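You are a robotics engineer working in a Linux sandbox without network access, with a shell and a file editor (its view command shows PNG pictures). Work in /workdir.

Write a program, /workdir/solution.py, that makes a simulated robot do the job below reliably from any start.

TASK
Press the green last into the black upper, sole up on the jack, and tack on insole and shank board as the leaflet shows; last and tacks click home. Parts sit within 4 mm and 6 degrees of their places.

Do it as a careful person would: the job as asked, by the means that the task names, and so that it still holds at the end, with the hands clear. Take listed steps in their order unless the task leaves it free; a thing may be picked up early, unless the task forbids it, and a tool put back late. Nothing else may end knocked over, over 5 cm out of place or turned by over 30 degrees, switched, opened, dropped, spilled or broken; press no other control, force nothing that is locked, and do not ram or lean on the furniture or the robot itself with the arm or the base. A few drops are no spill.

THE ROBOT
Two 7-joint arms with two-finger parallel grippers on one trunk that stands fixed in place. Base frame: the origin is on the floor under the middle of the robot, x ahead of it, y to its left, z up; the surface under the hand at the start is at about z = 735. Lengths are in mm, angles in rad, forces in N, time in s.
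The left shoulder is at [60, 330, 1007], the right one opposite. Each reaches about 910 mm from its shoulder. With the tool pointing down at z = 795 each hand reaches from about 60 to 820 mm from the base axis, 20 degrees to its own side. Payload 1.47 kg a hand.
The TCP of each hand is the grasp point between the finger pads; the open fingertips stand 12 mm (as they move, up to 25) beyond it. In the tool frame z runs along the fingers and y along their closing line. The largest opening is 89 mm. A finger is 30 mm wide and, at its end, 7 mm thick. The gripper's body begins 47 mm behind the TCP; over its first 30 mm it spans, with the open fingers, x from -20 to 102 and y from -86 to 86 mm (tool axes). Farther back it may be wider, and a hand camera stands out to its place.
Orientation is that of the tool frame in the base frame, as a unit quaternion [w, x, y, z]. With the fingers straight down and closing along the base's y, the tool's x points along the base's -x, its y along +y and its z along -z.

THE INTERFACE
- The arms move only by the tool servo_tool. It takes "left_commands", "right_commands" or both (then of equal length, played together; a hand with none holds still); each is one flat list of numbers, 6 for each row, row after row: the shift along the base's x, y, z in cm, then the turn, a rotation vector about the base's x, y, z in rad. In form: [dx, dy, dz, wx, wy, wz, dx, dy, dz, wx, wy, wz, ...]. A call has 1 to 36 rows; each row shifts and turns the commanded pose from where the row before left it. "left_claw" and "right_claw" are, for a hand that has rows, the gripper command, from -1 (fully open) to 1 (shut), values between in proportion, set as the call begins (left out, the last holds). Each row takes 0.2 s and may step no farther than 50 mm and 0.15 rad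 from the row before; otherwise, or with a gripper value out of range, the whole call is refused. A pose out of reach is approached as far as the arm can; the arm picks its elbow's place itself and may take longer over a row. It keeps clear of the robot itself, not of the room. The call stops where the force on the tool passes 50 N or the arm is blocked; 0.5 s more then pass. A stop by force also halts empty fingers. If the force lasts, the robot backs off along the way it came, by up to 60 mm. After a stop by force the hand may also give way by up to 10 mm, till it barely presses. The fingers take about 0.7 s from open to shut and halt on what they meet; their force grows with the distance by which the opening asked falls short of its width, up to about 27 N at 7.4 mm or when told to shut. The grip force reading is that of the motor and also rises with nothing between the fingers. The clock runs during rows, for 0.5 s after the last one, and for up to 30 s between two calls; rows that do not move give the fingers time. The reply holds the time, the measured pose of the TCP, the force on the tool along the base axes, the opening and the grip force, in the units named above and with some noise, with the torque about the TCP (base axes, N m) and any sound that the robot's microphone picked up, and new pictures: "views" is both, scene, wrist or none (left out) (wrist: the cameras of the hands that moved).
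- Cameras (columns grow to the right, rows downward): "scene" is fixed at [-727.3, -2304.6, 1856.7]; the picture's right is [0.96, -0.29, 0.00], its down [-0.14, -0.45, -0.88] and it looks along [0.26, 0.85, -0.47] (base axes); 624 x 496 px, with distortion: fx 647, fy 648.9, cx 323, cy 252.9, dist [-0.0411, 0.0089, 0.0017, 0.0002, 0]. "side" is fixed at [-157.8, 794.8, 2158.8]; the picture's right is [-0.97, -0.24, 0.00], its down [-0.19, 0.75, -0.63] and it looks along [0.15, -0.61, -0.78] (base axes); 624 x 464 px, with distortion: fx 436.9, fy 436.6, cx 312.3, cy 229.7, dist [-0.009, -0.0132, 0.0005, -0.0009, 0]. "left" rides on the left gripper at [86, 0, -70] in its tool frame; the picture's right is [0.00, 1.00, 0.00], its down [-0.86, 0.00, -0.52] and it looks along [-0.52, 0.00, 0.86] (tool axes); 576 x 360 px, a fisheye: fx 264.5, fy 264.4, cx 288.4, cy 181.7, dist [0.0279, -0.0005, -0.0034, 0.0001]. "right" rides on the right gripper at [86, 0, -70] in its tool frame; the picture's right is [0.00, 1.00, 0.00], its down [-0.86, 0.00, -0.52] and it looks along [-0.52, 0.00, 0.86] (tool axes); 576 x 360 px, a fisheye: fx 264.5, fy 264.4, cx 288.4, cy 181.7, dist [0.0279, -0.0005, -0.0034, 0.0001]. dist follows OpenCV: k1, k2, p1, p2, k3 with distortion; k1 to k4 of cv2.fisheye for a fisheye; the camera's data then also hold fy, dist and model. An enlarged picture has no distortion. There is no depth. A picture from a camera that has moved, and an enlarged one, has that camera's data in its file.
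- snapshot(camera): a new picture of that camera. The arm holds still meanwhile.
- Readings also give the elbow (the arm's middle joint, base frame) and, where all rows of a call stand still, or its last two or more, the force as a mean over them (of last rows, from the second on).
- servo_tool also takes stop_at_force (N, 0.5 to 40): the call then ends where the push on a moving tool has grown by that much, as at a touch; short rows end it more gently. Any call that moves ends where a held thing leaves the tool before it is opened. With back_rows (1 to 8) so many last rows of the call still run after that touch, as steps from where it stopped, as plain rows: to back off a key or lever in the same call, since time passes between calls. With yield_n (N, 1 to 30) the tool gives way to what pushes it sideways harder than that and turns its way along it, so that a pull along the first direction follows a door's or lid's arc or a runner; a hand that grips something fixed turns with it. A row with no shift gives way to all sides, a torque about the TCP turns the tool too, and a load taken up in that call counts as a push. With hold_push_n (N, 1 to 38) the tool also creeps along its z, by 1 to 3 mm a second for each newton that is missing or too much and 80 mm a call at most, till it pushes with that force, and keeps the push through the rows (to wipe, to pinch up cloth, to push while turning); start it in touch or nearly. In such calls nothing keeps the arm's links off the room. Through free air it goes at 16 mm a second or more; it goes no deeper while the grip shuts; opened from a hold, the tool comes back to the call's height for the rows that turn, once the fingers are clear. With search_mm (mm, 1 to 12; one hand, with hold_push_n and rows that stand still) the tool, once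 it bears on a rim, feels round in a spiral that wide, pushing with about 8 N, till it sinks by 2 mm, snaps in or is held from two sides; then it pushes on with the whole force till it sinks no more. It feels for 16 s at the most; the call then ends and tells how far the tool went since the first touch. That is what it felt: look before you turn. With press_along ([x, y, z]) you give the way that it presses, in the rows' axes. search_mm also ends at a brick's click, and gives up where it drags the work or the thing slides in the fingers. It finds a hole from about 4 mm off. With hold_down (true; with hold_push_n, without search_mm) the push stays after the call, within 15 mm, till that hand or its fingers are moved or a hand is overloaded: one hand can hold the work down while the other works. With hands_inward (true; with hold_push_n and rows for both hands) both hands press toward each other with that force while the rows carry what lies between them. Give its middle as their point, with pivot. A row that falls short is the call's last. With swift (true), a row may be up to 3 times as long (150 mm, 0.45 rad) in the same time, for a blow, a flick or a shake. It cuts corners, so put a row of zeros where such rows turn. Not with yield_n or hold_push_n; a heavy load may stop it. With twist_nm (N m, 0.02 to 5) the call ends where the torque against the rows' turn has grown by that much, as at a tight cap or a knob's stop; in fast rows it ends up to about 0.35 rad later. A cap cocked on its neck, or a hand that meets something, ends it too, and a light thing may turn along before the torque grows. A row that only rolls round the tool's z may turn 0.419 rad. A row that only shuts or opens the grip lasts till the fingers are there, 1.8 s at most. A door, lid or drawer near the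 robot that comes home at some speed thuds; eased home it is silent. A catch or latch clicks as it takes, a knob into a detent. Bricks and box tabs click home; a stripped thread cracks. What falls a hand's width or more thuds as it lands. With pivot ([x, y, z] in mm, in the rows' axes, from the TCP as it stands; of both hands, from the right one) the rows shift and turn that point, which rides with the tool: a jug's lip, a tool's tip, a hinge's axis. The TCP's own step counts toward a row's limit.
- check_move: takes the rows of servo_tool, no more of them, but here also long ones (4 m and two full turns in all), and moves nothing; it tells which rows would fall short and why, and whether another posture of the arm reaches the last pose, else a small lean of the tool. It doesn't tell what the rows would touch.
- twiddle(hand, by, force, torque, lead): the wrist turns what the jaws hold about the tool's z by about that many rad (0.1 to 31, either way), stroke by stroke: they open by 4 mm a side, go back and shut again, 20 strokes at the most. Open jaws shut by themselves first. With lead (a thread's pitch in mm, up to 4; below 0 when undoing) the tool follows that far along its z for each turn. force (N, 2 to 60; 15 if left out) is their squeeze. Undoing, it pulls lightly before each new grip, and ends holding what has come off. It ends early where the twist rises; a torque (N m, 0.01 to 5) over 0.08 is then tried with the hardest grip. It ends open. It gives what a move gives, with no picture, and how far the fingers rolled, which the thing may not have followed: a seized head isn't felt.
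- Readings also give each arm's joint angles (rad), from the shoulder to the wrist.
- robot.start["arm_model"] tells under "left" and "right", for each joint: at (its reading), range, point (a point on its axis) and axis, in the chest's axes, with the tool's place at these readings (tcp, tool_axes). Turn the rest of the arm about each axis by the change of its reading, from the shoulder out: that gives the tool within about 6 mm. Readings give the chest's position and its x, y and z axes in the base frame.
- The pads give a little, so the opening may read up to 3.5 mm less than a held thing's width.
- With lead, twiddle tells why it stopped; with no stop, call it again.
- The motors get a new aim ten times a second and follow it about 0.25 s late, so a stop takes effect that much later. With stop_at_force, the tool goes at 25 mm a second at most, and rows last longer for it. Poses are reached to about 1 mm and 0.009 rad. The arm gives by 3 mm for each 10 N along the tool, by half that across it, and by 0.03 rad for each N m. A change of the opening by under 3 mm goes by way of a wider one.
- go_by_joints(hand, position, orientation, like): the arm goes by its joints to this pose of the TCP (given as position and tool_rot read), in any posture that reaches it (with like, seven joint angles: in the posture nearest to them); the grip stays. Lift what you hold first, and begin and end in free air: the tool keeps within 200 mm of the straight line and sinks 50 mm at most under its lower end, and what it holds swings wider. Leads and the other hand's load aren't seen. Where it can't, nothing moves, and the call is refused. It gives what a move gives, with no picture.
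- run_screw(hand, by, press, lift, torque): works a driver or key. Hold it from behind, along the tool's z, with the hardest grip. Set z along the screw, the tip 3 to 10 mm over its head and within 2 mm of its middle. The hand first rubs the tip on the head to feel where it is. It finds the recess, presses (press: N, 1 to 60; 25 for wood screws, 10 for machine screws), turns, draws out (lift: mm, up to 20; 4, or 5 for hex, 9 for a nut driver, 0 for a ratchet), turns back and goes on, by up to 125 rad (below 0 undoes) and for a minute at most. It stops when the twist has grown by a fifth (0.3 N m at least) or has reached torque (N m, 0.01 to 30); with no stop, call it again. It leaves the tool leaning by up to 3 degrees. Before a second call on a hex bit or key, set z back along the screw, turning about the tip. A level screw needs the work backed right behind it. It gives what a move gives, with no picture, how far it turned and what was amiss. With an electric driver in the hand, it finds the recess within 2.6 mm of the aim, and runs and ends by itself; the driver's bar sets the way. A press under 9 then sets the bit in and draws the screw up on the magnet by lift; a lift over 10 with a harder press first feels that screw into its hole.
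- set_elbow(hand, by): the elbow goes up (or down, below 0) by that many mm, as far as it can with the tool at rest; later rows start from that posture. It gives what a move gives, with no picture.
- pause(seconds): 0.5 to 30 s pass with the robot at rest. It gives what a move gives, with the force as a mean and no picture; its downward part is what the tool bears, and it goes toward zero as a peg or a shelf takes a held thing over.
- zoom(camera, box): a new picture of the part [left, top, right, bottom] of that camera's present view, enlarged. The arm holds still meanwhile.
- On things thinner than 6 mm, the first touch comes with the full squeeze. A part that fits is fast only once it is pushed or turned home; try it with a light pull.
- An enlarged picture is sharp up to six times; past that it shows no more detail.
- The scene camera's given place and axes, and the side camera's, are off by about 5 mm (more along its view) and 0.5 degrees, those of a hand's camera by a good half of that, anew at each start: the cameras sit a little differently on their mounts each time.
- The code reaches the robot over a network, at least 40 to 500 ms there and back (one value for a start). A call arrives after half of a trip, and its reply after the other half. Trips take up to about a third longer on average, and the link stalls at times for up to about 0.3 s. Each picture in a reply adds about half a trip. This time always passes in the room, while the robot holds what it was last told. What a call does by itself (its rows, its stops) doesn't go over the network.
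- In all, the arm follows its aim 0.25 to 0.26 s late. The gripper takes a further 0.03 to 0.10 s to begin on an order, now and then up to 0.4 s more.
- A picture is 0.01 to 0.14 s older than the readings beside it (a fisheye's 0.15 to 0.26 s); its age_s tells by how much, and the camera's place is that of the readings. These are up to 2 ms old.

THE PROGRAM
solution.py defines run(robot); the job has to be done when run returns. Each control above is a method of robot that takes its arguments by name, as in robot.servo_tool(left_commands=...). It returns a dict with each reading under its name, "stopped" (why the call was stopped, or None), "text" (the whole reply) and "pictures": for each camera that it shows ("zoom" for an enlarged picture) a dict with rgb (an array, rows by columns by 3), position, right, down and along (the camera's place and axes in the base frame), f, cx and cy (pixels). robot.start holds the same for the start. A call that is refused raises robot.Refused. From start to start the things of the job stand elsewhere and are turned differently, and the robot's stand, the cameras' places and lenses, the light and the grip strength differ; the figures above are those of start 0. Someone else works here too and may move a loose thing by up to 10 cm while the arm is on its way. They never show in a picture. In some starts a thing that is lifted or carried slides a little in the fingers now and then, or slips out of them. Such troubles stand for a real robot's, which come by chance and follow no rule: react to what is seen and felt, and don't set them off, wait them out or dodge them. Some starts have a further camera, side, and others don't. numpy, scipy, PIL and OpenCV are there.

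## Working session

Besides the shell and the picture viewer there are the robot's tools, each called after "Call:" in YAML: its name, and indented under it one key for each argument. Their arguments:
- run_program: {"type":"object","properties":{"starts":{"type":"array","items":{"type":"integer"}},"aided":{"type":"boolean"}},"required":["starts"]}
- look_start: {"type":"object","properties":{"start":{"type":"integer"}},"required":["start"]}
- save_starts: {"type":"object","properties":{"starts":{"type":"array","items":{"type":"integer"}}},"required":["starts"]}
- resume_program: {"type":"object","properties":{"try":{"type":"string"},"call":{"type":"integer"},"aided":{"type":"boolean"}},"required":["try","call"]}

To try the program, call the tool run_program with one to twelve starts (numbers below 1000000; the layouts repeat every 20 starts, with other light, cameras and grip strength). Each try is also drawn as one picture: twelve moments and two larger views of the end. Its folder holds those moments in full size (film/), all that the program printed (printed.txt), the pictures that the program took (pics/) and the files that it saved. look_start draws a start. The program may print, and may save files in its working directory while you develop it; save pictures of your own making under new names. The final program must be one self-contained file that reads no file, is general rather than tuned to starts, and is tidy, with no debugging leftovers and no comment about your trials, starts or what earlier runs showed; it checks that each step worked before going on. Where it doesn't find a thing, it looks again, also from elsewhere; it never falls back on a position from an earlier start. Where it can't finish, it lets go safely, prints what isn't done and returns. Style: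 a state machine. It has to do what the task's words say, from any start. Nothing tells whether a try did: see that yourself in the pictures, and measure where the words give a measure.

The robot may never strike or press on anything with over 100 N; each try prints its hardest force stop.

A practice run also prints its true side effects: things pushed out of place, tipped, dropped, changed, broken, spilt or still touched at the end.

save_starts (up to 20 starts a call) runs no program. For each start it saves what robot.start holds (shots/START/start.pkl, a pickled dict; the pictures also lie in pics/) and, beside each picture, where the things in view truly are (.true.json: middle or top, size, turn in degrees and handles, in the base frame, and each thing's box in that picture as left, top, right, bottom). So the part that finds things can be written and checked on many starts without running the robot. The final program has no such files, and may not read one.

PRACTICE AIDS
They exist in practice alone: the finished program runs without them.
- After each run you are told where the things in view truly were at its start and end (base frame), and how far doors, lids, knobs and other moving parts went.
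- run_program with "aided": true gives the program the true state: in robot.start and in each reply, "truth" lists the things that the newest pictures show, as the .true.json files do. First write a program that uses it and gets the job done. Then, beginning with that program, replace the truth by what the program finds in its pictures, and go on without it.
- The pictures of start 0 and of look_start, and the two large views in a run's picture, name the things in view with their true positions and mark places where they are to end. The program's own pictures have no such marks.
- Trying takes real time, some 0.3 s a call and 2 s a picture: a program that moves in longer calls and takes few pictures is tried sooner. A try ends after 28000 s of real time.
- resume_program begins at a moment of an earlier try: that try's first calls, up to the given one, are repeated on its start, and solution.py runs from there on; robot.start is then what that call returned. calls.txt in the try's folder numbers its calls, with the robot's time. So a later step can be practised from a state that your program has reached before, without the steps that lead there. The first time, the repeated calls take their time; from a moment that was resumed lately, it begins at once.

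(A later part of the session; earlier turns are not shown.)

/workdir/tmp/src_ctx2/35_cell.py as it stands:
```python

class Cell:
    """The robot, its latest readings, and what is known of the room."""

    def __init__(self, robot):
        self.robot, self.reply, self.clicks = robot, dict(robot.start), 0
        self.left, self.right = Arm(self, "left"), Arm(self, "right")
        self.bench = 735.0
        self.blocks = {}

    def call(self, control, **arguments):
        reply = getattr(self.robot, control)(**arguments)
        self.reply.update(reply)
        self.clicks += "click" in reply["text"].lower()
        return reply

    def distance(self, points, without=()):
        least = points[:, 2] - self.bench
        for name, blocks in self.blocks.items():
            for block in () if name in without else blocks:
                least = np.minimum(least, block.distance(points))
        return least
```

```bash
cd /workdir; cat src/30_arm.py src/35_cell.py src/38_grips.py
```

```text
# ---------------------------------------------------------------- the arms


class Trouble(Exception):
    """A step did not go as it should; the state machine decides what to do about it."""


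class Refusal(Trouble):
    """The robot would not make a move."""


class Arm:
    REST = np.array([0, 0, 0, 1.5, 0, 1.2, 0])

    def __init__(self, cell, name):
        self.cell, self.name = cell, name
        start = cell.robot.start
        model = start["arm_model"][name]
        chest = Pose(start["chest position"], np.transpose(start["chest axes"]))
        self.zero, (self.low, self.high) = np.array(model["at"]), np.transpose(model["range"])
        self.pivots, self.axes = chest @ model["point"], unit(np.array(model["axis"]) @ chest.R.T)
        self.tool = chest @ Pose(model["tcp"], Rotation.from_matrix(np.transpose(model["tool_axes"])).as_matrix())
        self.cross = np.array([np.cross(np.eye(3), a) for a in self.axes])
        self.side = 1 if name == "left" else -1
        self.lens = start["pictures"].get(name)
        self.mount, self.mat = Pose(), None
        self.grip, self.asked = None, OPEN

    def reading(self, key):
        return np.array(self.cell.reply[f"{self.name}_{key}"], float)

    @property
    def pose(self):
        return Pose(self.reading("position"), Rotation.from_quat(np.roll(self.reading("tool_rot"), -1)).as_matrix())

    @property
    def joints(self):
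        return self.reading("joint angles")

    @property
    def gap(self):
        return float(self.reading("finger_gap"))

    @property
    def other(self):
        return self.cell.left if self is self.cell.right else self.cell.right

    # -- kinematics

    def forward(self, joints):
        by = (joints - self.zero)[:, None, None]
        turns = np.eye(3) + np.sin(by) * self.cross + (1 - np.cos(by)) * self.cross @ self.cross
        R, t, pivots, axes = np.eye(3), np.zeros(3), np.zeros((7, 3)), np.zeros((7, 3))
        for i in range(7):
            pivots[i], axes[i] = R @ self.pivots[i] + t, R @ self.axes[i]
            R = R @ turns[i]
            t = pivots[i] - R @ self.pivots[i]
        return Pose(R @ self.tool.p + t, R @ self.tool.R), pivots, axes

    def inverse(self, goal, joints, settle=0):
        """Joint angles for a pose, found from the given ones; for some steps they are drawn toward a tidy posture."""
        for step in range(settle + 20):
            pose, pivots, axes = self.forward(joints)
            miss = np.r_[(goal.p - pose.p) / 300, rotvec(goal.R @ pose.R.T)]
            if step >= settle and np.abs(miss).max() < 2e-3:
                return joints
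            J = np.vstack([np.cross(axes, pose.p - pivots).T / 300, axes.T])
            inverse = J.T @ np.linalg.inv(J @ J.T + 1e-3 * np.eye(6))
            move = inverse @ miss
            if step < settle:
                pull = (self.REST - joints) * [0.3, 0.1, 0.5, 0, 0.15, 0.1, 0.1]
                move += pull - inverse @ J @ pull
            joints = np.clip(joints + move * min(1, 0.5 / np.abs(move).max()), self.low + 0.05, self.high - 0.05)
        return None

    def ease(self, joints):
        """How far (rad) a posture is from the joints' stops, a straight arm and a straight wrist."""
        return min((joints - self.low).min(), (self.high - joints).min(), joints[3] - 0.3, joints[5] - 0.15)

    def posture(self, goal):
        """An easy posture for the pose, elbow up, or None."""
        out = goal.p - 200 * goal.R[:, 2] - self.pivots[0]
        sign = self.axes[0][2]
        swing = np.arctan2(out[1], out[0])
        level = turn(Z, -np.degrees(swing)) @ goal.R
        for roll in (0.0, 1.0):
            seed = self.REST + [sign * swing, 0, 0, 0.5, roll * sign * np.sign(level[1, 2]) * 1.4, 0, 0]
            tool = self.forward(seed)[0]
            about = rotvec(goal.R @ tool.R.T) @ self.forward(seed)[2][6]
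            seed[6] = np.clip(about, -2.8, 2.8)
            joints = self.inverse(goal, seed, settle=14)
            if joints is not None and self.ease(joints) > 0.12:
                return joints
        return None

    def follow(self, poses, joints):
        """The postures along a line of poses, or None where the arm cannot follow it with ease."""
        path = []
        for pose in poses:
            joints = self.inverse(pose, joints)
            if joints is None or self.ease(joints) < 0.04:
                return None
            path.append(joints)
        return path

    # -- clearance

    def links(self, joints):
        """Balls (middles, radii) that stand for the arm from the shoulder to the gripper's body."""
        pose, pivots, _ = self.forward(joints)
        spine = [pivots[1], pivots[3], pivots[4], pivots[6], pose.p - 125 * pose.R[:, 2]]
        middles = np.concatenate([np.linspace(a, b, n) for a, b, n in zip(spine, spine[1:], (5, 8, 3, 2))])
        return middles, np.r_[np.full(5, 70), np.linspace(70, 55, 8), np.full(3, 52), 48, 45]

    def clearance(self, joints):
        """The least distance from the arm, the hand and its load to the room and the other arm."""
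        pose = self.forward(joints)[0]
        points = pose @ self.skin(3)
        middles, radii = self.links(joints)
        everything, size = np.vstack([points, middles]), np.r_[np.zeros(len(points)), radii]
        theirs, their_size = self.other.balls()
        apart = cdist(everything, theirs) - their_size - size[:, None]
        return float(min((self.cell.distance(everything) - size).min(), apart.min()))

    def skin(self, every):
        """Some of the points on the hand and on what it holds, in the tool frame."""
        points = hand_points(int(self.gap))[::every]
        return np.vstack([points, self.grip.held @ self.grip.part.points]) if self.grip else points

    def balls(self):
        middles, radii = self.links(self.joints)
        points = self.pose @ self.skin(4)[::3]
        return np.vstack([middles, points]), np.r_[radii, np.full(len(points), 8.0)]

    # -- motion

    def line(self, goal, start=None, step=40.0, swing=0.13):
        start = start or self.pose
        shift, about = goal.p - start.p, rotvec(goal.R @ start.R.T)
        count = int(np.ceil(max(np.linalg.norm(shift) / step, np.linalg.norm(about) / swing, 1)))
        shares = np.arange(1, count + 1) / count
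        if count > 3:
            shares = np.cumsum(np.r_[0.3, 0.7, np.ones(count - 2), 0.7, 0.3]) / count
        return [start.nudged(s * np.r_[shift, about]) for s in shares]

    def play(self, poses, **options):
        """Sends the poses as rows. Returns why the arm was stopped, or None."""
        rows = [np.r_[(b.p - a.p) / 10, rotvec(b.R @ a.R.T)] for a, b in zip([self.pose] + poses, poses)]
        for i in range(0, len(rows), 36):
            reply = self.cell.call("servo_tool", **{f"{self.name}_commands": np.ravel(rows[i:i + 36]).tolist()}, **options)
            if reply["stopped"]:
                return reply["stopped"]
        return None

    def glide(self, goal, step=40.0, swing=0.13):
        """A straight move through free air."""
        stopped = self.play(self.line(goal, step=step, swing=swing))
        if stopped or self.pose.off(goal)[0] > 8:
            raise Trouble(f"the {self.name} arm did not get where it should ({stopped})")

    def feel(self, goal, force, step=5.0):
        """A slow straight move that ends at a touch. Returns whether it did."""
        stopped = self.play(self.line(goal, step=step), stop_at_force=force)
        if self.grip and not self.holds():
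            raise Trouble(f"the {self.grip.part.name} has left the {self.name} hand")
        if not stopped and self.pose.off(goal)[0] > 3:  # it still pushes, with too little force for a stop
            self.play([self.pose.shifted(self.pose.p - goal.p)])
            return True
        return stopped is not None

    def trim(self, goal):
        """Takes out the millimetre by which a move falls short."""
        if max(self.pose.off(goal)) > 3:
            self.glide(goal, step=8, swing=0.04)
        for _ in range(3):
            far, turned = self.pose.off(goal)
            if far < 0.55 and turned < 0.4:
                break
            self.play([self.pose.nudged(0.6 * np.r_[goal.p - self.pose.p, rotvec(goal.R @ self.pose.R.T)])])

    def rise(self, by, step=20.0):
        """Goes straight up; at the end of its reach the arm draws in as well."""
        goal = self.pose.shifted(by * Z)
        if by > 35 and not self.follow([goal], self.joints):
            goal = goal.shifted(by / 2 * unit((self.pivots[0] - goal.p) * [1, 1, 0]))
        self.glide(goal, step=step)

    def claw(self, gap):
        """Opens or shuts the fingers to this gap; 0 is the full squeeze."""
        gap = min(float(gap), OPEN)
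        if gap != self.asked:
            self.asked = gap
            self.cell.call("servo_tool", **{f"{self.name}_commands": [0.0] * 6, f"{self.name}_claw": 1 - 2 * gap / OPEN})

    def holds(self):
        return self.gap > self.asked + 2.5

    def take(self, part, pose, gap, source=None):
        """Shuts the fingers on a part that has this pose."""
        self.claw(gap)
        if not self.holds():
            raise Trouble(f"the {self.name} hand did not get hold of the {part.name}")
        self.grip = Grip(part, self.pose.inv @ pose, source or pose)

    def release(self, gap):
        self.grip = None
        self.claw(gap)

    def set_down(self, lowest, gap):
        if self.feel(lowest, 2, step=4):
            self.rise(0.5)
        self.release(gap)
        self.rise(90)

    def withdraw(self):
        """Lets go and backs out along the fingers, if they may be close to something."""
        self.release(max(self.gap, self.asked) + 12)
        if self.clearance(self.joints) < 30:
            self.play(self.line(self.pose @ Pose(-80 * Z), step=20))

    def press(self, goal, clicks):
        """Pushes toward the goal, harder each time, till so many things have clicked home."""
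        for force in (5, 10, 16, 24):
            if self.cell.clicks >= clicks or not self.feel(goal, force, step=3 if force > 5 else 5):
                break

    def route(self, goal, joints, margin):
        """Postures from here to the goal whose straight connections keep clear: direct, or by way of drawn-back ones."""
        here = self.joints
        least = min(margin, self.clearance(here) - 1, self.clearance(joints) - 1)

        def free(a, b):
            count = int(np.abs(b - a).max() / 0.09) + 2
            floor = min(self.forward(a)[0].p[2], self.forward(b)[0].p[2]) - 45
            return all(self.forward(q)[0].p[2] > floor and self.clearance(q) > least for q in np.linspace(a, b, count))

        def drawn_back(pose, start):
            shifts = 60 * Z, [-30, 0, 130], [-80, 0, 200], -80 * pose.R[:, 2], [0, 110 * self.side, 60]
            postures = (self.inverse(pose.shifted(shift), start) for shift in shifts)
            return [start] + [q for q in postures if q is not None and free(start, q)]

        if free(here, joints):
            return [joints]
        outs, ins, home = drawn_back(self.pose, here), drawn_back(goal, joints), self.posture(self.home)
        chains = itertools.chain(
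            ([a, b] for a, b in itertools.product(outs, ins) if free(a, b)),
            ([a, home, b] for a in outs if free(a, home) for b in ins if free(home, b)))
        chain = next(chains, None)
        return chain and [q for q in chain if q is not here and q is not joints] + [joints]

    def travel(self, goal, joints=None):
        """A long move, by the joints, that keeps clear of the room and the other arm."""
        joints = self.posture(goal) if joints is None else joints
        free = joints is not None and self.clearance(joints) > -4
        route = free and (self.route(goal, joints, 20) or self.route(goal, joints, 8))
        if not route:
            raise Trouble(f"the {self.name} arm has no way to {np.round(goal.p)}")
        for q in route:
            self.leap(q, goal if q is joints else None)

    def leap(self, joints, pose=None, splits=2):
        """One move by the joints, or several shorter ones if the robot finds no way for it."""
        pose = pose or self.forward(joints)[0]
        try:
            reply = self.cell.call("go_by_joints", hand=self.name, position=pose.p.tolist(), like=joints.tolist(),
                                   orientation=np.roll(Rotation.from_matrix(pose.R).as_quat(), 1).tolist())
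        except Refusal:
            if not splits:
                raise
            self.leap((self.joints + joints) / 2, None, splits - 1)
            self.leap(joints, pose, splits - 1)
        else:
            if reply["stopped"] or self.pose.off(pose)[0] > 10:
                raise Trouble(f"the {self.name} arm was stopped on its way ({reply['stopped']})")

    def sweep(self, goal, joints):
        """Poses along the straight line to the goal, which turn as the hand would on its way to this posture."""
        count = int(max(self.pose.off(goal)[0] / 25, np.abs(joints - self.joints).sum() / 0.13)) + 2
        places, postures = np.linspace(self.pose.p, goal.p, count), np.linspace(self.joints, joints, count)
        return [Pose(p, self.forward(q)[0].R) for p, q in zip(places[1:-1], postures[1:-1])] + [goal]

    def carry(self, goal, joints=None):
        """A long move with a load: straight and smooth if that is free, else by the joints."""
        joints = self.posture(goal) if joints is None else joints
        for poses in [self.line(goal, step=25, swing=0.1)] + ([] if joints is None else [self.sweep(goal, joints)]):
            path = self.follow(poses, self.joints)
            room = path and self.ease(path[-1]) > 0.12 and [self.clearance(q) for q in [self.joints] + path]
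            if room and min(room) > min(20.0, room[0] - 1, room[-1] - 1):
                stopped = self.play(poses)
                if stopped:
                    raise Trouble(f"the {self.name} arm was stopped on its way ({stopped})")
                break
        if max(self.pose.off(goal)) > 6:
            self.travel(goal, joints)

    def reaches(self, goal, margin=-np.inf):
        """The posture for a pose, if the arm can take it up with this much room round it; else None."""
        joints = self.posture(goal)
        return joints if joints is not None and self.clearance(joints) > margin else None

    @property
    def home(self):
        return Pose([360, 1.15 * self.pivots[0][1], 1060], DOWNWARD)

    def park(self):
        if self.pose.off(self.home)[0] > 20:
            if not self.other.grip and not self.route(self.home, self.posture(self.home), 20):
                with contextlib.suppress(Trouble):
                    self.other.travel(self.other.home)
            self.travel(self.home)

    # -- the hand's camera

    def picture(self, target, radius):
        """An enlarged picture of a ball round the target."""
        if not self.cell.still:
            self.cell.call("pause", seconds=0.5)
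        self.lens = self.lens or self.cell.call("snapshot", camera=self.name)["pictures"][self.name]
        whole = View(self.lens, self.pose @ CAMERA, self.mount)
        half = int(np.clip(radius * whole.scale(target), 24, 175))
        u, v = (int(c) for c in np.clip(whole.project(target), half, np.array(whole.rgb.shape[1::-1]) - half))
        reply = self.cell.call("zoom", camera=self.name, box=[u - half, v - half, u + half, v + half])
        hands = [self.pose @ solid for solid in in_the_way(self.gap)]
        hands += [self.other.pose @ solid for solid in hand_solids(self.other.gap)]
        return View(reply["pictures"]["zoom"], self.pose @ CAMERA, self.mount, self.mat, hands)

    def aim(self, target, distance, directions, rolls=(0, 45, -45, 90, -90, 135, -135, 180)):
        """Brings the camera so far from the target, in the first of the directions that can be taken up.

        A direction is a tilt from straight above and the azimuth toward which it tilts. Returns whether it could.
        """
        for (tilt, azimuth), roll in itertools.product(directions, rolls):
            R = turn(turn(Z, azimuth) @ Y, tilt) @ turn(Z, roll) @ DOWNWARD @ turn(Y, CAMERA_TILT)
            pose = Pose(target - R @ (CAMERA.p + distance * CAMERA.R[:, 2]), R)
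            joints = self.reaches(pose, 22.0)
            if joints is not None and self.route(pose, joints, 20.0):
                with contextlib.suppress(Refusal):
                    self.travel(pose, joints)
                    return True
        return False

    def beside(self, tilt):
        """Directions from the arm's own side, with about this tilt."""
        return [(tilt + by, azimuth * self.side) for azimuth in (90, 120, 150) for by in (0, -12, 12) if tilt + by < 85]

    def look(self, target, radius, distance, *choices):
        """One picture for each list of directions from which the camera can see the target; at least one."""
        views = [self.picture(target, radius) for directions in choices if self.aim(target, distance, directions)]
        if not views:
            raise Trouble(f"the {self.name} camera cannot get a view of {np.round(target)}")
        return views


class Cell:
    """The robot, its latest readings, what is known of the room, and how many things have clicked home and stayed."""

    def __init__(self, robot):
        self.robot, self.reply = robot, dict(robot.start)
        self.clicks, self.still = 0, True
        self.left, self.right = Arm(self, "left"), Arm(self, "right")
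        self.arms = self.left, self.right
        self.blocks = {"mast": [Block(Pose(), (-145, -85), (-30, 30), (0, 1600))]}

    def call(self, control, **arguments):
        try:
            reply = getattr(self.robot, control)(**arguments)
        except self.robot.Refused as refusal:
            raise Refusal(f"{control} was refused: {refusal}") from refusal
        self.reply.update(reply)
        self.still = control in ("pause", "zoom", "snapshot")
        sounds = " ".join(line for line in reply["text"].splitlines() if line.startswith("heard"))
        self.clicks += sounds.count("snap") + sounds.count("click") - sounds.count("pop")
        return reply

    def distance(self, points, without=()):
        blocks = [block for name, group in self.blocks.items() if name not in without for block in group]
        return np.min([block.distance(points) for block in blocks], axis=0)

    def nearer(self, point):
        """Both arms, the one on the point's side first."""
        return self.arms if point[1] > 60 else self.arms[::-1]


# ---------------------------------------------------------------- ways to get at a tack

Grip = collections.namedtuple("Grip", "part held source")  # the part's pose in the tool frame, and where it was taken
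Way = collections.namedtuple("Way", "cost tool opening width ready")  # from a ready grip the tack can be driven


def stands(tack):
    return tack.R[2, 0] < -0.9


def lying_grip(tack, floor, twist, lean, along, lift):
    """A grip on a lying tack: the tool's pose, the width between its pads, and how high their edge passes the head.

    The pads are twisted from the tack's length and lean onto one corner, which is lifted so far off the floor.
    The head's middle is so far along them.
    """
    R, reach = turn(Z, heading(-tack.R[:, 0]) + twist) @ turn(Y, lean) @ DOWNWARD, tip_reach(2 * FLANGE)
    middle = np.r_[(tack @ SPOOL.middle)[:2], floor + FLANGE]
    edge = FLANGE + (15 * abs(R[2, 0]) + along * R[2, 0] + lift - FLANGE) / -R[2, 2]
    tool = Pose(middle - R @ [along, 0, reach + edge - FLANGE], R)
    x, y, z = (tool.inv @ tack @ Tack.points).T
    y = np.r_[0, y[(np.abs(x) < 17) & (z < reach + 4)]]
    return tool @ Pose((y.max() + y.min()) / 2 * Y), np.ptp(y), edge


def tack_ways(tack, floor):
    """The grips on a tack that stands in its block or lies on a floor of this height. Ready ones come first."""
    if stands(tack):
        for yaw in (0, 45, -45, 90, -90):
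            yield Way(abs(yaw) / 90, Pose(tack.p + (2.5 + tip_reach(2 * FLANGE)) * Z, turn(Z, yaw) @ DOWNWARD), 26, 12, True)
        return
    if abs(tack.R[2, 0]) < 0.17:
        yield from (Way(0, lying_grip(tack, floor, 0, 0, -9.4, 0.5)[0], opening, 12, True) for opening in (25, 20))
    for twist, lean, along, lift in itertools.product(
            range(0, 360, 10), (0, -12, 12, -22, 22, -33), (0, 5, -5, 9, -9, 12.5, -12.5), (0.5, 2.5, 4.5, 6.5)):
        tool, width, edge = lying_grip(tack, floor, twist, lean, along, lift)
        askew = abs((twist + 90) % 180 - 90)
        cost = (np.interp(askew, (0, 30, 60, 90), (0, 2, 3, 2)) + abs(lean) / 30 + abs(along) / 30
                + np.interp(edge, (2.5, 5, 7), (0, 1.5, 5)) * np.interp(askew, (0, 90), (1, 0.3)))
        if edge < 7:
            yield from (Way(cost + (12 - spare) / 12, tool, width + spare, width, False) for spare in (12, 6))


def pin_down(held, azimuth):
    """The turn of the tool that points a held tack's pin down, with the hand's camera toward this azimuth."""
    R = frame(-Z, X) @ held.R.T
    return turn(Z, azimuth - heading(R @ (CAMERA.p - held.p))) @ R
```

```bash
cd /workdir; cat src/10_geometry.py src/22b_obstacles.py src/23_parts.py src/25_hand.py
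```

```text
"""Lasts a shoe: the upper goes sole up on the jack, the last into it, and insole and shank board are tacked on.

Everything is found with the two hand cameras. The work is a state machine, Job, at the end of the file.
"""

import collections
import contextlib
import enum
import functools
import itertools

import cv2
import numpy as np
from scipy import ndimage
from scipy.interpolate import PchipInterpolator
from scipy.spatial import cKDTree
from scipy.spatial.distance import cdist
from scipy.spatial.transform import Rotation

# ---------------------------------------------------------------- geometry (mm, base frame)

X, Y, Z = np.eye(3)
DOWNWARD = np.diag([1.0, -1.0, -1.0])  # for a hand: fingers down, closing along y, the camera on the far side


def first(pair):
    return pair[0]


def unit(v):
    v = np.asarray(v, float)
    return v / np.maximum(np.linalg.norm(v, axis=-1, keepdims=True), 1e-12)


def spin(vector):
    return Rotation.from_rotvec(vector).as_matrix()


def turn(axis, degrees):
    return spin(np.radians(degrees) * unit(axis))


def rotvec(R):
    return Rotation.from_matrix(R).as_rotvec()


def angle(a, b):
    return float(np.degrees(np.arccos(np.clip(unit(a) @ unit(b), -1, 1))))


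def heading(v):
    return float(np.degrees(np.arctan2(v[1], v[0])))


def frame(x, z):
    """The rotation with this z axis whose x axis is as near to x as can be."""
    z = unit(z)
    x = unit(x - z * (z @ x))
    return np.column_stack([x, np.cross(z, x), z])


class Pose:
    def __init__(self, p=(0, 0, 0), R=np.eye(3)):
        self.p, self.R = np.array(p, float), np.array(R, float)

    def __matmul__(self, other):
        if isinstance(other, Pose):
            return Pose(self @ other.p, self.R @ other.R)
        return np.asarray(other, float) @ self.R.T + self.p

    @property
    def inv(self):
        return Pose(-self.R.T @ self.p, self.R.T)

    def shifted(self, by):
        return Pose(self.p + by, self.R)

    def nudged(self, step):
        """Shifted by step[:3] and turned about its origin by step[3:], in the base's axes."""
        return Pose(self.p + step[:3], spin(step[3:]) @ self.R)

    def off(self, other):
        """Distance (mm) and angle (degrees) to another pose."""
        return float(np.linalg.norm(self.p - other.p)), float(np.degrees(np.linalg.norm(rotvec(self.R @ other.R.T))))


class View:
    """A picture from a hand's camera.

    The mount is the correction to the place given for the camera; mat holds the tones that the mat usually has in it.
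    """

    def __init__(self, picture, given, mount, mat=None, hands=()):
        self.rgb, self.mat, self.hands = np.asarray(picture["rgb"]), mat, list(hands)
        self.given, self.pose = given, given @ mount
        self.f = float(picture["f"])
        self.centre = np.array([picture["cx"], picture["cy"]], float)
        self.fisheye = np.array(picture["dist"], float) if picture.get("model") == "fisheye" else None
        self.tones = None

    def _bend(self, theta):
        return theta * (1 + sum(k * theta ** (2 * i + 2) for i, k in enumerate(self.fisheye)))

    def project(self, points, pose=None):
        pose = pose or self.pose
        q = (np.asarray(points, float) - pose.p) @ pose.R
        if self.fisheye is None:
            return self.f * q[..., :2] / np.maximum(q[..., 2:], 1) + self.centre
        r = np.maximum(np.linalg.norm(q[..., :2], axis=-1, keepdims=True), 1e-9)
        return self.f * q[..., :2] / r * self._bend(np.minimum(np.arctan2(r, q[..., 2:]), 1.6)) + self.centre

    def rays(self, pixels):
        xy = (np.asarray(pixels, float) - self.centre) / self.f
        r = np.maximum(np.linalg.norm(xy, axis=-1, keepdims=True), 1e-9)
        if self.fisheye is not None:
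            theta = r
            for _ in range(5):
                theta = theta * r / self._bend(theta)
            xy = xy / r * np.tan(np.minimum(theta, 1.5))
        return unit(np.concatenate([xy, np.ones_like(r)], -1)) @ self.pose.R.T

    def on_plane(self, pixels, point, normal=Z):
        d = self.rays(pixels)
        return self.pose.p + d * ((point - self.pose.p) @ normal / (d @ normal))[..., None]

    def scale(self, point):
        """Pixels to the millimetre at a point."""
        q = (np.asarray(point, float) - self.pose.p) @ self.pose.R
        return self.f / max(q[2] if self.fisheye is None else np.linalg.norm(q), 1)

    def shows(self, pixels, margin=2):
        size = np.array(self.rgb.shape[1::-1])
        return np.all((pixels >= margin) & (pixels <= size - 1 - margin), axis=-1)


def sample(image, pixels):
    pixels = np.asarray(pixels, np.float32)
    return cv2.remap(image, pixels[..., 0], pixels[..., 1], cv2.INTER_LINEAR, borderMode=cv2.BORDER_REPLICATE)


def triangulate(views, pixels):
    M, b = np.zeros((3, 3)), np.zeros(3)
    for view, pixel in zip(views, pixels):
        d = view.rays(pixel)
        across = np.eye(3) - np.outer(d, d)
        M, b = M + across, b + across @ view.pose.p
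    return np.linalg.solve(M, b)



# ---------------------------------------------------------------- obstacles


class Block:
    """A box in the room. Its back may lean: the front face then slopes away by so much per mm of height."""

    def __init__(self, pose, x, y, z, lean=0.0):
        self.inv, self.lean = pose.inv, lean
        self.low, self.high = np.array([x, y, z], float).T

    def distance(self, points):
        q = self.inv @ points
        out = np.maximum(self.low - q, q - self.high)
        if self.lean:
            slope = (self.low[0] + self.lean * (q[:, 2] - self.low[2]) - q[:, 0]) / np.hypot(1, self.lean)
            out[:, 0] = np.maximum(out[:, 0], slope)
        return np.linalg.norm(np.maximum(out, 0), axis=1) + np.minimum(out.max(1), 0)

    def shades(self, point):
        """Whether a point is under the block or behind it."""
        behind, left, _ = self.inv @ point - self.low
        return behind > 0 and -behind / 2 < left < self.high[1] - self.low[1] + behind / 2


class Prism:
    """Whatever stands, up to some height, on the marked cells of a square grid round the pose."""

    def __init__(self, pose, marked, grain, height):
        self.inv, self.grain, self.height = pose.inv, grain, height
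        self.field = grain * (ndimage.distance_transform_edt(~marked) - ndimage.distance_transform_edt(marked))

    def distance(self, points):
        q, half = self.inv @ points, len(self.field) // 2
        cells = np.clip(q[:, :2] / self.grain, -half, half)
        aside = ndimage.map_coordinates(self.field, cells.T + half, order=1, mode="nearest")
        out = np.c_[aside + np.linalg.norm(q[:, :2] - cells * self.grain, axis=1), q[:, 2] - self.height]
        return np.linalg.norm(np.maximum(out, 0), axis=1) + np.minimum(out.max(1), 0)

# ---------------------------------------------------------------- the parts

BENCH = 735.0
RAILS = 14.0  # the height of the rails on which the sheets are laid out
THICK = 3.0
LEAN = 0.7  # of the leaflets, mm back for each mm up


def rectangle(x, y):
    return [(x[0], y[0]), (x[1], y[0]), (x[1], y[1]), (x[0], y[1])]


class Sheet:
    """The insole or the shank board. Its frame is on the upper face, at the waist hole, with x to the toe."""

    GRIP = -53.0  # between two rails

    def __init__(self, name, colour, layer, holes, edges):
        self.name, self.holes, self.on_seat = name, np.outer(holes, X), Pose(layer * THICK * Z)
        x, left, right = np.array(edges, float).T
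        self.outline = np.r_[np.c_[x, left], np.c_[x, right][::-1]]
        self.pattern = Pattern(((colour,), 0, [self.outline]))
        self.points = np.c_[self.outline, np.zeros(len(self.outline))]
        left, right = (np.interp(self.GRIP - 15, x, side) for side in (left, right))
        self.width, self.centre = left - right, (left + right) / 2


HEEL, WAIST, TOE = -95.0, 0.0, 75.0
INSOLE = Sheet("insole", "white", 1, (WAIST, HEEL, TOE), [
    (-122, 5, -5), (-118, 14, -14), (-110, 21, -21), (-100, 25, -25), (-85, 26.5, -26), (-70, 27.5, -25.5),
    (-35, 28.5, -21), (-20, 30.5, -20.5), (0, 33.5, -24), (25, 38, -33.5), (45, 39.5, -39.5), (60, 37.5, -40),
    (80, 31.5, -35.5), (100, 21.5, -26), (115, 10.5, -15), (122, 2, -6)])
SHANK = Sheet("shank board", "red", 2, (WAIST, HEEL), [
    (-116, 4, -4), (-110, 16, -16), (-103, 21, -21), (-94, 23.3, -23.3), (10, 18, -18), (17.5, 12, -12)])


class Shoe:
    """The upper or the last. Its frame is that of its shape."""

    def __init__(self, name, paints, solid, ankle, sole):
        self.name, self.paints, self.solid = name, paints, solid
        self.points = solid.corners[::3].reshape(-1, 3)
        self.pattern = Pattern((paints, 30, [np.r_[solid.corners[:, 1, :2], solid.corners[::-1, -2, :2]]]))
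        ends = [Pose(R=turn(Z, end)) for end in (0, 180)]
        self.sole_grips = [Pose(sole, turn(Y, lean)) @ Pose(-20 * Z) @ end for end in ends for lean in (0, 12, 24, 36, -15)]
        self.other_grips = [grip @ end for end in ends for grip in (
            ankle @ Pose(R=DOWNWARD), Pose([24, 10, 32], turn(X, 90)), Pose([24, -14, 32], turn(X, -90)))]

    def resting(self, place, yaw, roll):
        """Its pose on the bench; the roll is 0 with the sole up and 180 with the sole down."""
        R = turn(Z, yaw) @ turn(X, roll) @ DOWNWARD
        middle = R @ self.solid.middle
        return Pose([place[0] - middle[0], place[1] - middle[1], BENCH - (self.points @ R[2]).min()], R)

    def blocks(self, pose):
        layers = [self.points[(low < self.points[:, 2]) & (self.points[:, 2] < high)] for low, high in ((-9, 45), (30, 65), (50, 99))]
        return [Block(pose, *np.transpose([points.min(0), points.max(0)])) for points in layers]


# A shoe is taken by the ankle or across the instep to be turned over, and by the sole to be put on the jack.
# On the heavy last the fingers lean, so that their lower corners pinch it over its centre of mass.
UPPER = Shoe("upper", ("black", "dark"), UPPER_SHAPE, ankle=Pose([-35, -2, 62]), sole=(-15, -3, 25))
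LAST = Shoe("last", ("green",), LAST_SHAPE, ankle=Pose([-27, 0, 61], turn(Y, 12)), sole=(-24, -1, 21.5))

LAST_HOLES = np.array([[WAIST, 0, -2.3], [HEEL, 0, 0.4], [TOE, 0, -0.4]])  # in the frame of the insole's underside

# The jack's frame is under the middle of its plate, with x from the heel cup to the toe pad.
PLATE = 12.0
CUP = [(-45, 39), (-90, 39), (-116, 28), (-127, 11), (-127, -11), (-116, -28), (-90, -39), (-45, -39)]
JACK = Pattern(
    (("steel", "orange"), PLATE, [rectangle((-138, 138), (-54, 54))]),
    (("orange",), 77, [rectangle((72, 91), (-25, 25)),
                       CUP + [(-45, -26), (-85, -26), (-103, -14), (-103, 14), (-85, 26), (-45, 26)]]))
SHOE_ON_JACK = Pose([4, 0.5, 124], DOWNWARD)
SEAT_ON_JACK = Pose([7, 1, 125.4])


def jack_blocks(jack):
    cup = cv2.fillPoly(np.zeros((301, 301), np.uint8), [np.array(CUP)[:, ::-1] + 150], 1)
    return {"plate": [Block(jack, (-138, 138), (-54, 54), (0, PLATE))],
            "jack": [Block(jack, (70, 93), (-26, 26), (0, 81)), Prism(jack, cv2.dilate(cup, disc(1)) > 0, 1.0, 78)]}


# A tack's frame is under its head, with x along the pin.
HEAD, PIN, FLANGE = 16.2, 16.6, 6.05
SPOOL = lathe((-HEAD, -15.6, -14, -13.2, -3, -2.2, 0), (5.4, FLANGE, FLANGE, 4.9, 4.9, FLANGE, FLANGE))


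class Tack:
    """One of the three tacks, by the hole that it goes into."""

    points = np.vstack([SPOOL.corners[::5, ::2].reshape(-1, 3), np.outer(np.linspace(0, PIN, 6), X)])

    def __init__(self, name, x, sheets):
        self.name, self.hole = name, np.array([x, 0, sheets * THICK])


TACKS = (Tack("waist tack", WAIST, 2), Tack("heel tack", HEEL, 2), Tack("toe tack", TOE, 1))


# ---------------------------------------------------------------- the gripper

OPEN = 89.0
CAMERA_TILT = 31.15
CAMERA = Pose([86, 0, -69], turn(Y, -CAMERA_TILT) @ turn(Z, 90))


def box(x, y, z):
    return np.array(list(itertools.product(x, y, z)), float)


def tip_reach(gap):
    """How far the fingertips stand beyond the TCP: the fingers swing forward on their links as they close."""
    return float(np.sqrt(55**2 - (gap / 2 - 9) ** 2) - 29.7)


def hand_solids(gap):
    """The gripper as boxes in the tool frame."""
    tip, half = tip_reach(gap), gap / 2
    solids = [box((-22, 22), (-52, 52), (-80, -47)), box((-40, 40), (-52, 52), (-150, -80))]
    for s in (1, -1):
        solids += [box((-15.5, 15.5), (s * half, s * (half + 7)), (tip - 40, tip)),
                   box((-10, 10), (s * half, s * (half + 13)), (tip - 42, tip - 8)),
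                   box((-13, 13), (s * half, s * (half + 27)), (tip - 58, tip - 36)),
                   np.vstack([box((-13, 13), (s * half, s * (half + 36)), (tip - 50,)),
                              box((-13, 13), (s * 15, s * 62), (-80,))])]
    return solids + [box((-58, -30), (-20, 20), (-125, -72)), box((74, 108), (-16, 16), (-98, -60)),
                     np.vstack([box((74, 88), (-8, 8), (-86,)), box((25, 42), (-8, 8), (-125,))])]


def in_the_way(gap):
    """What the hand's own camera sees of it: the fingers and the front of the body."""
    return hand_solids(gap)[2:10] + [box((-20, 48), (-75, 75), (-47,))]


def surface_points(solids, spacing=9.0):
    """Points along all lines between the corners of each solid."""
    points = []
    for corners in solids:
        for a, b in itertools.combinations(corners, 2):
            points.append(np.linspace(a, b, int(np.linalg.norm(b - a) / spacing) + 2))
    points = np.concatenate(points)
    return points[np.unique(np.round(points / 3), axis=0, return_index=True)[1]]


@functools.lru_cache(maxsize=None)
def hand_points(gap):
    return surface_points(hand_solids(gap))
```

```bash
cd /workdir; cat src/24_finding.py; cat dev/fake.py dev/ed.py
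```

```text
# ---------------------------------------------------------------- finding the parts in pictures


def find_heads(view, level):
    """The yellow patches that are about as large as a tack's head at this level: their middles (pixels) and masks."""
    scale = view.scale(view.on_plane(view.centre, level * Z))
    mask = cv2.morphologyEx(np.uint8(paint(view, "yellow") > 0.5), cv2.MORPH_CLOSE, disc(max(1.5, 1.5 * scale)))
    _, labels, stats, middles = cv2.connectedComponentsWithStats(mask)
    return [(middles[i], labels == i) for i in range(1, len(stats)) if 35 < stats[i, cv2.CC_STAT_AREA] / scale**2 < 700]


def find_head(view, near, leeway):
    """The head nearest to a point, if there is one within the leeway."""
    def away(head):
        return np.linalg.norm(head[0] - view.project(near)) / view.scale(near)

    return min((head for head in find_heads(view, near[2]) if away(head) < leeway), key=away, default=None)


def pin_marks(view, tack):
    """Points along that part of the pin which the head does not hide from the view."""
    slant = np.radians(np.clip(angle(tack.R[:, 0], tack.p - view.pose.p), 25, 90))
    return np.outer(np.linspace(min(1.5 + FLANGE / np.tan(slant), PIN - 6), PIN - 2.5, 24), X)


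def find_pin(view, tack, leeway, swing):
    """Looks for the pin's two edges within so many mm and degrees of the tack's pin.

    Returns how clear they are (0 to 1.5), and two pixels on the line between them.
    """
    grain, marks = 0.13, pin_marks(view, tack)
    along, across = marks[:, :1] - marks[:, 0].mean(), unit(np.cross(tack.R[:, 0], tack.p - view.pose.p))
    offsets = np.arange(-leeway - 2.7, leeway + 2.7, grain)
    image = cv2.GaussianBlur(tones(view.rgb), (0, 0), 0.2 * view.scale(tack.p)) * np.float32([0.6, 3, 2])
    best = -1.0, None
    for slope in np.tan(np.radians(np.arange(-swing, swing + 0.1, 1.0))):
        points = (tack @ marks)[:, None] + across * (offsets + slope * along)[..., None]
        strip = ndimage.uniform_filter1d(sample(image, view.project(points)), 5, axis=0)
        edge = np.sqrt(np.minimum(np.linalg.norm(np.gradient(strip, grain, axis=1), axis=-1), 0.8)).mean(0)
        score = np.minimum(edge[10:-30], edge[30:-10]) + (edge[10:-30] + edge[30:-10] - edge[:-40] - edge[40:]) / 2
        if score.max() > best[0]:
            best = float(score.max()), view.project(points[[0, -1], score.argmax() + 20])
    return best


def pin_misses(views, tack, lines):
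    """How far (mm) the tack's pin is from the planes in which the views saw it."""
    return np.concatenate([(tack @ pin_marks(view, tack)[[0, -1]] - view.pose.p) @ unit(np.cross(*view.rays(pixels)))
                           for view, pixels in zip(views, lines)])


def tack_pose(middle, direction):
    """The pose of a tack from the middle of its head and the direction of its pin."""
    direction = unit(direction)
    up = Z if abs(direction[2]) < 0.9 else X
    return Pose(middle + HEAD / 2 * direction, frame(direction, up - direction * (up @ direction)))


def fit_tack(views, near, leeway):
    """A tack that lies or stands near a point, from views in which its whole head shows; or None."""
    heads = [find_head(view, near, leeway) for view in views]
    if any(head is None for head in heads):
        return None
    middle = triangulate(views, [pixel for pixel, _ in heads])

    def overlap(tack):
        masks = [(SPOOL.mask(view, tack) > 0, mask) for view, (_, mask) in zip(views, heads)]
        return min((a & b).sum() / (a | b).sum() for a, b in masks)

    lying = max((tack_pose(middle, turn(Z, yaw) @ X + rise * Z) for yaw in range(0, 180, 12) for rise in (-0.35, 0, 0.35)),
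                key=overlap)
    standing = tack_pose(middle, -Z)
    if overlap(standing) > overlap(lying):
        return standing if overlap(standing) > 0.75 else None
    lying = fit_shape(SPOOL, views, lying, [1, 1, 1, 20, 20, 20], reach=(1.5, 1, 0.6))[1]
    tacks = [tack_pose(lying @ SPOOL.middle, way * lying.R[:, 0]) for way in (1, -1)]
    tack = max(tacks, key=lambda t: sum(find_pin(view, t, 1.0, 4)[0] for view in views))
    middle, direction, seen = tack @ SPOOL.middle, tack.R[:, 0], [find_pin(view, tack, 1.0, 4)[1] for view in views]
    step = solve(lambda s: pin_misses(views, tack_pose(middle, direction + s), seen), [0.04] * 3, 0.4)
    tack = tack_pose(middle, direction + step)
    return tack if overlap(tack) > 0.8 else None


def fit_held_tack(views, tool, held):
    """The tack's pose in the tool frame, from the hand's own view and one from the side; or None."""
    start, yellows = held, [np.argwhere(paint(view, "yellow") > 0.5)[:, ::-1] for view in views]
    for leeways in (((2.5, 2), (5, 14)), ((1.5, 2), (2, 5))):
        tack = tool @ held
        (clear, own), (side_clear, side) = (find_pin(view, tack, *leeway) for view, leeway in zip(views, leeways))
        rims = []
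        for view, yellow in zip(views, yellows):
            along, scale = unit(view.project(tack @ X) - view.project(tack.p)), view.scale(tack.p)
            head = yellow[np.linalg.norm(yellow - view.project(tack @ SPOOL.middle), axis=1) < 17 * scale]
            if len(head) > 8 * scale**2:
                top, bottom, rim = np.percentile(head @ along, (40, 60, 99.5))
                rims.append((view, along, rim))
                if view is views[0] and clear < 0.9:  # against a pale ground the head shows the pin's line better
                    own = np.array([head[head @ along < top].mean(0), head[head @ along > bottom].mean(0)])

        def misses(step):
            moved = tool @ start.nudged(step)
            ends = [((view.project(moved @ SPOOL.corners[-1]) @ along).max() - rim) / view.scale(moved.p) / 4
                    for view, along, rim in rims]
            return np.r_[pin_misses(views, moved, (own, side)), ends]

        held = start.nudged(solve(misses, [4, 1.5, 4, 0.015, 0.15, 0.015], 0.25))
    return held if side_clear > 0.55 and rims else None


class Plan:
    """What the views show of the bench, laid out on its plane."""

    def __init__(self, views, middle, reach, grain):
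        self.middle, self.points, self.grain = middle, level_grid(middle, reach, grain), grain
        self.mat, self.white = (self.painted(views, name) for name in ("mat", "white"))

    def painted(self, views, name):
        laid = [lay(view, paint(view, name), self.points) for view in views]
        return np.any([(share > 0.5) & seen for share, seen in laid], axis=0)

    def screen(self, azimuth):
        """From 0 to 1, how much stands close by the middle toward this azimuth."""
        q = (self.points - self.middle) @ turn(Z, azimuth)
        return 1 - self.mat[(q[..., 0] > 11) & (q[..., 0] < 24) & (np.abs(q[..., 1]) < 10)].mean()

    def relief(self, view, tack, on_mat):
        """What the view from above shows round a tack. Boards have a low rim; all else is as high as the tack block."""
        q = tack.inv @ view.on_plane(view.project(self.points), tack.p, tack.R[:, 2])

        def near(by):
            return (q[..., 0] > -HEAD - by) & (q[..., 0] < PIN + by) & (np.abs(q[..., 1]) < by + np.where(q[..., 0] < by, FLANGE, 1.5))

        bare = self.painted([view], "mat or its glow") | near(2)
        if not on_mat:
            bare |= self.even_ground(view, near(2), near(6))
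        marked = cv2.morphologyEx(np.uint8(~bare), cv2.MORPH_OPEN, disc(2 if on_mat else 4))
        islands = ndimage.binary_fill_holes(marked == 0) & (marked > 0)
        sheets = cv2.morphologyEx(marked * (self.white | self.painted([view], "red")), cv2.MORPH_OPEN, disc(4))
        high = islands | (sheets > 0) | (cv2.erode(marked, disc(12 / self.grain)) > 0) if on_mat else marked > 0
        return [Prism(Pose(self.middle), marked > 0, self.grain, 4.5), Prism(Pose(self.middle), high, self.grain, 22)]

    def even_ground(self, view, inner, outer):
        """The region without sharp edges that fills most of the ring between two masks."""
        laid = cv2.GaussianBlur(lay(view, balanced(view), self.points)[0], (0, 0), 0.7 / self.grain)
        slope = np.linalg.norm(np.gradient(laid, self.grain, axis=(0, 1)), axis=(0, -1))
        labels = ndimage.label(ndimage.binary_opening((slope < 0.05) & ~inner, disc(1.5 / self.grain)))[0]
        counts = np.bincount(labels[outer], minlength=2)[1:]
        return ndimage.binary_dilation(labels == 1 + counts.argmax(), disc(1.5 / self.grain))

    def leaflets(self, beyond):
        """A block for each of the big white boards that lean on the bench beyond this x."""
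        paper = np.uint8(self.white & ~self.mat & (self.points[..., 0] > beyond))
        paper = cv2.morphologyEx(paper, cv2.MORPH_CLOSE, disc(6 / self.grain))
        labels = ndimage.label(paper)[0]
        cores = cv2.erode(np.uint8(ndimage.binary_fill_holes(paper)), disc(40 / self.grain), borderValue=0)
        blocks = []
        for label in set(labels[cores > 0]) - {0}:
            points = self.points[labels == label]

            def front(yaw):
                turned = points @ turn(Z, yaw)
                return turned[turned[:, 0] < np.percentile(turned[:, 0], 0.1) + 12]

            yaw = max(range(-20, 21), key=lambda y: len(front(y)))
            edge = front(yaw)
            blocks.append(Block(Pose(BENCH * Z, turn(Z, yaw)), edge[:, 0].min() + np.array([-4, 200]),
                                (edge[:, 1].min() - 10, edge[:, 1].max() + 10), (0, 270), LEAN))
        return blocks


@functools.lru_cache(maxsize=4)
def shoe_share(shoe, view):
    """A quarter-size picture that is 1 where the view shows the shoe's paint, -1 where it does not and 0 on the hands."""
    share = (2 * paint(view, *shoe.paints) - 1) * (1 - hidden_by(view, view.hands))
    return cv2.resize(np.float32(share), None, fx=0.25, fy=0.25, interpolation=cv2.INTER_AREA)


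def match_shoe(shoe, view, poses, leeway):
    """Shifts each pose across the view to where the shoe's paint best fills its silhouette. Gives scores and poses."""
    matches = []
    for pose in poses:
        middle = pose @ shoe.solid.middle
        scale = view.scale(middle) / 4
        mask, pad = shoe.solid.mask(view, pose, 4), int(leeway * scale)
        ring = cv2.dilate(mask, disc(10 * scale)) - mask
        kernel = np.float32(mask / (2 * mask.sum() + 1) - ring / (2 * ring.sum() + 1))
        _, score, _, at = cv2.minMaxLoc(cv2.matchTemplate(np.pad(shoe_share(shoe, view), pad), kernel, cv2.TM_CCORR))
        found = view.on_plane(view.project(middle) + 4 * (np.array(at) - pad), middle, view.pose.R[:, 2])
        matches.append((score, pose.shifted(found - middle)))
    return matches


def fit_loose_shoe(shoe, views, near, attitudes):
    """The shoe near a point, searched from these attitudes, each rolled all round its length."""
    middle = shoe.solid.middle

    def best(count, poses, leeway):
        if len(views) > 1:
            matches = zip(*(match_shoe(shoe, view, poses, leeway) for view in views))
            pixels = [[view.project(pose @ middle) for view, (_, pose) in zip(views, match)] for match in matches]
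            poses = [pose.shifted(triangulate(views, at) - pose @ middle) for pose, at in zip(poses, pixels)]
        scores, kept = np.sum([[score for score, _ in match_shoe(shoe, view, poses, 3)] for view in views], axis=0), []
        for i in np.argsort(-scores):
            if len(kept) < count and all(poses[i].off(other)[1] > 35 for other in kept):
                kept.append(poses[i])
        return kept

    turns = [R @ turn(X, roll) for R in attitudes for roll in range(0, 360, 30)]
    poses = best(8, [Pose(near - R @ middle, R) for R in turns], 70)
    for count, by in ((6, 14), (4, 14), (3, 7), (3, 7)):
        steps = [Pose(middle, spin(np.radians(by) * axis)) @ Pose(-middle) for axis in (0 * X, X, -X, Y, -Y, Z, -Z)]
        poses = best(count, [pose @ step for pose in poses for step in steps], 12)
    return max((fit_shape(shoe.solid, views, pose, [15, 15, 15, 10, 10, 10]) for pose in poses[:2]), key=first)
# offline: restore a Job from a snapshot with a kinematic fake robot
exec(open('/workdir/dev/base.py').read())
import zlib,re
_d=open('/workdir/dev/dbg.py').read()
exec(_d[_d.index('def _dec'):_d.index('def _wrap')])
class Fake:
    class Refused(Exception): pass
    def __init__(s,start): s.start=load('/workdir/shots/%d/start.pkl'%(start%20)); s.verbose=False
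    def put(s,arm,q,pose=None):
        P=pose or arm.forward(q)[0]
        r={arm.name+'_position':P.p,arm.name+'_tool_rot':np.roll(Rotation.from_matrix(P.R).as_quat(),1),arm.name+'_joint angles':q,'stopped':None,'text':''}
        s.cell.reply.update(r); return r
    def go_by_joints(s,hand,position,orientation,like):
        if s.verbose: print('  go',hand,np.round(position),np.round(like,2))
        return s.put(getattr(s.cell,hand),np.array(like),Pose(position,qR(orientation)))
    def pause(s,seconds): return {'stopped':None,'text':''}
    def servo_tool(s,**k):
        for arm in s.cell.arms:
            if arm.name+'_commands' in k:
                P,q=arm.pose,arm.joints
                for row in np.reshape(k[arm.name+'_commands'],(-1,6)):
                    P=P.nudged(np.r_[row[:3]*10,row[3:]]); q2=arm.inverse(P,q)
                    if q2 is None: print('  servo cannot follow',P.p); break
                    q=q2
                r=s.put(arm,q,P)
                if arm.name+'_claw' in k: r[arm.name+'_finger_gap']=(1-k[arm.name+'_claw'])*OPEN/2
        return r
def restore(run,n,start='*'):
    f=glob.glob('/workdir/runs/%03d_start%s/s%04d.bin'%(run,start,n))[0]
    rb=Fake(int(re.search(r'start(\d+)',f).group(1))); job=Job(rb); rb.cell=job.cell
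    st=_dec(pickle.loads(zlib.decompress(open(f,'rb').read())),job)
    for k in('todo','uncalibrated','rounds','heads','seen','jack','seat','tack'): setattr(job,k,st.get(k,0))
    job.blocks.update(st['blocks']); job.blocks.pop('trunk',0); job.blocks.update(jack_blocks(job.jack))
    for a,(m,g,k) in zip(job.cell.arms,st['arms']):
        a.mount,a.grip,a.asked=m,g,k; rb.put(a,a.posture(a.home),a.home)
    for a,e in zip(job.cell.arms,st.get('readings',[])):
        rb.put(a,e[0],e[1]); job.cell.reply[a.name+'_finger_gap']=e[2]
    P=Plan.__new__(Plan); P.middle=np.array([560,0,BENCH]); P.grain=4.; P.points=level_grid(P.middle,620,4.); P.mat=np.unpackbits(st['mat'])[:311*311].reshape(311,311)>0
    job.plan=P
    return job
def why(arm,q):
    pose=arm.forward(q)[0]; pts=pose@arm.skin(3); m,r=arm.links(q)
    E,S=np.vstack([pts,m]),np.r_[np.zeros(len(pts)),r]; out={}
    for k,g in arm.cell.blocks.items():
        d=np.min([b.distance(E) for b in g],axis=0)-S if g else np.array([999]); i=d.argmin(); out[getattr(k,'name',k)]=(round(d.min()),'hand' if i<len(pts) else i-len(pts))
    T,TS=arm.other.balls(); d=cdist(E,T)-TS-S[:,None]; i,j=np.unravel_index(d.argmin(),d.shape); out['other']=(round(d.min()),'hand' if i<len(pts) else i-len(pts),j)
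    return {k:v for k,v in out.items() if v[0]<40}
def sub(f,a,b,n=1):
    import glob
    f=glob.glob('/workdir/src/%s*'%f)[0] if '/' not in f else f
    s=open(f).read(); assert s.count(a)==n,(f,a,s.count(a)); open(f,'w').write(s.replace(a,b))
def cut(f,a,b,new=''):
    "replace from a up to (not including) b"
    import glob
    f=glob.glob('/workdir/src/%s*'%f)[0]; s=open(f).read(); assert s.count(a)==1,(a,s.count(a)); i=s.index(a); j=s.index(b,i); open(f,'w').write(s[:i]+new+s[j:])
```

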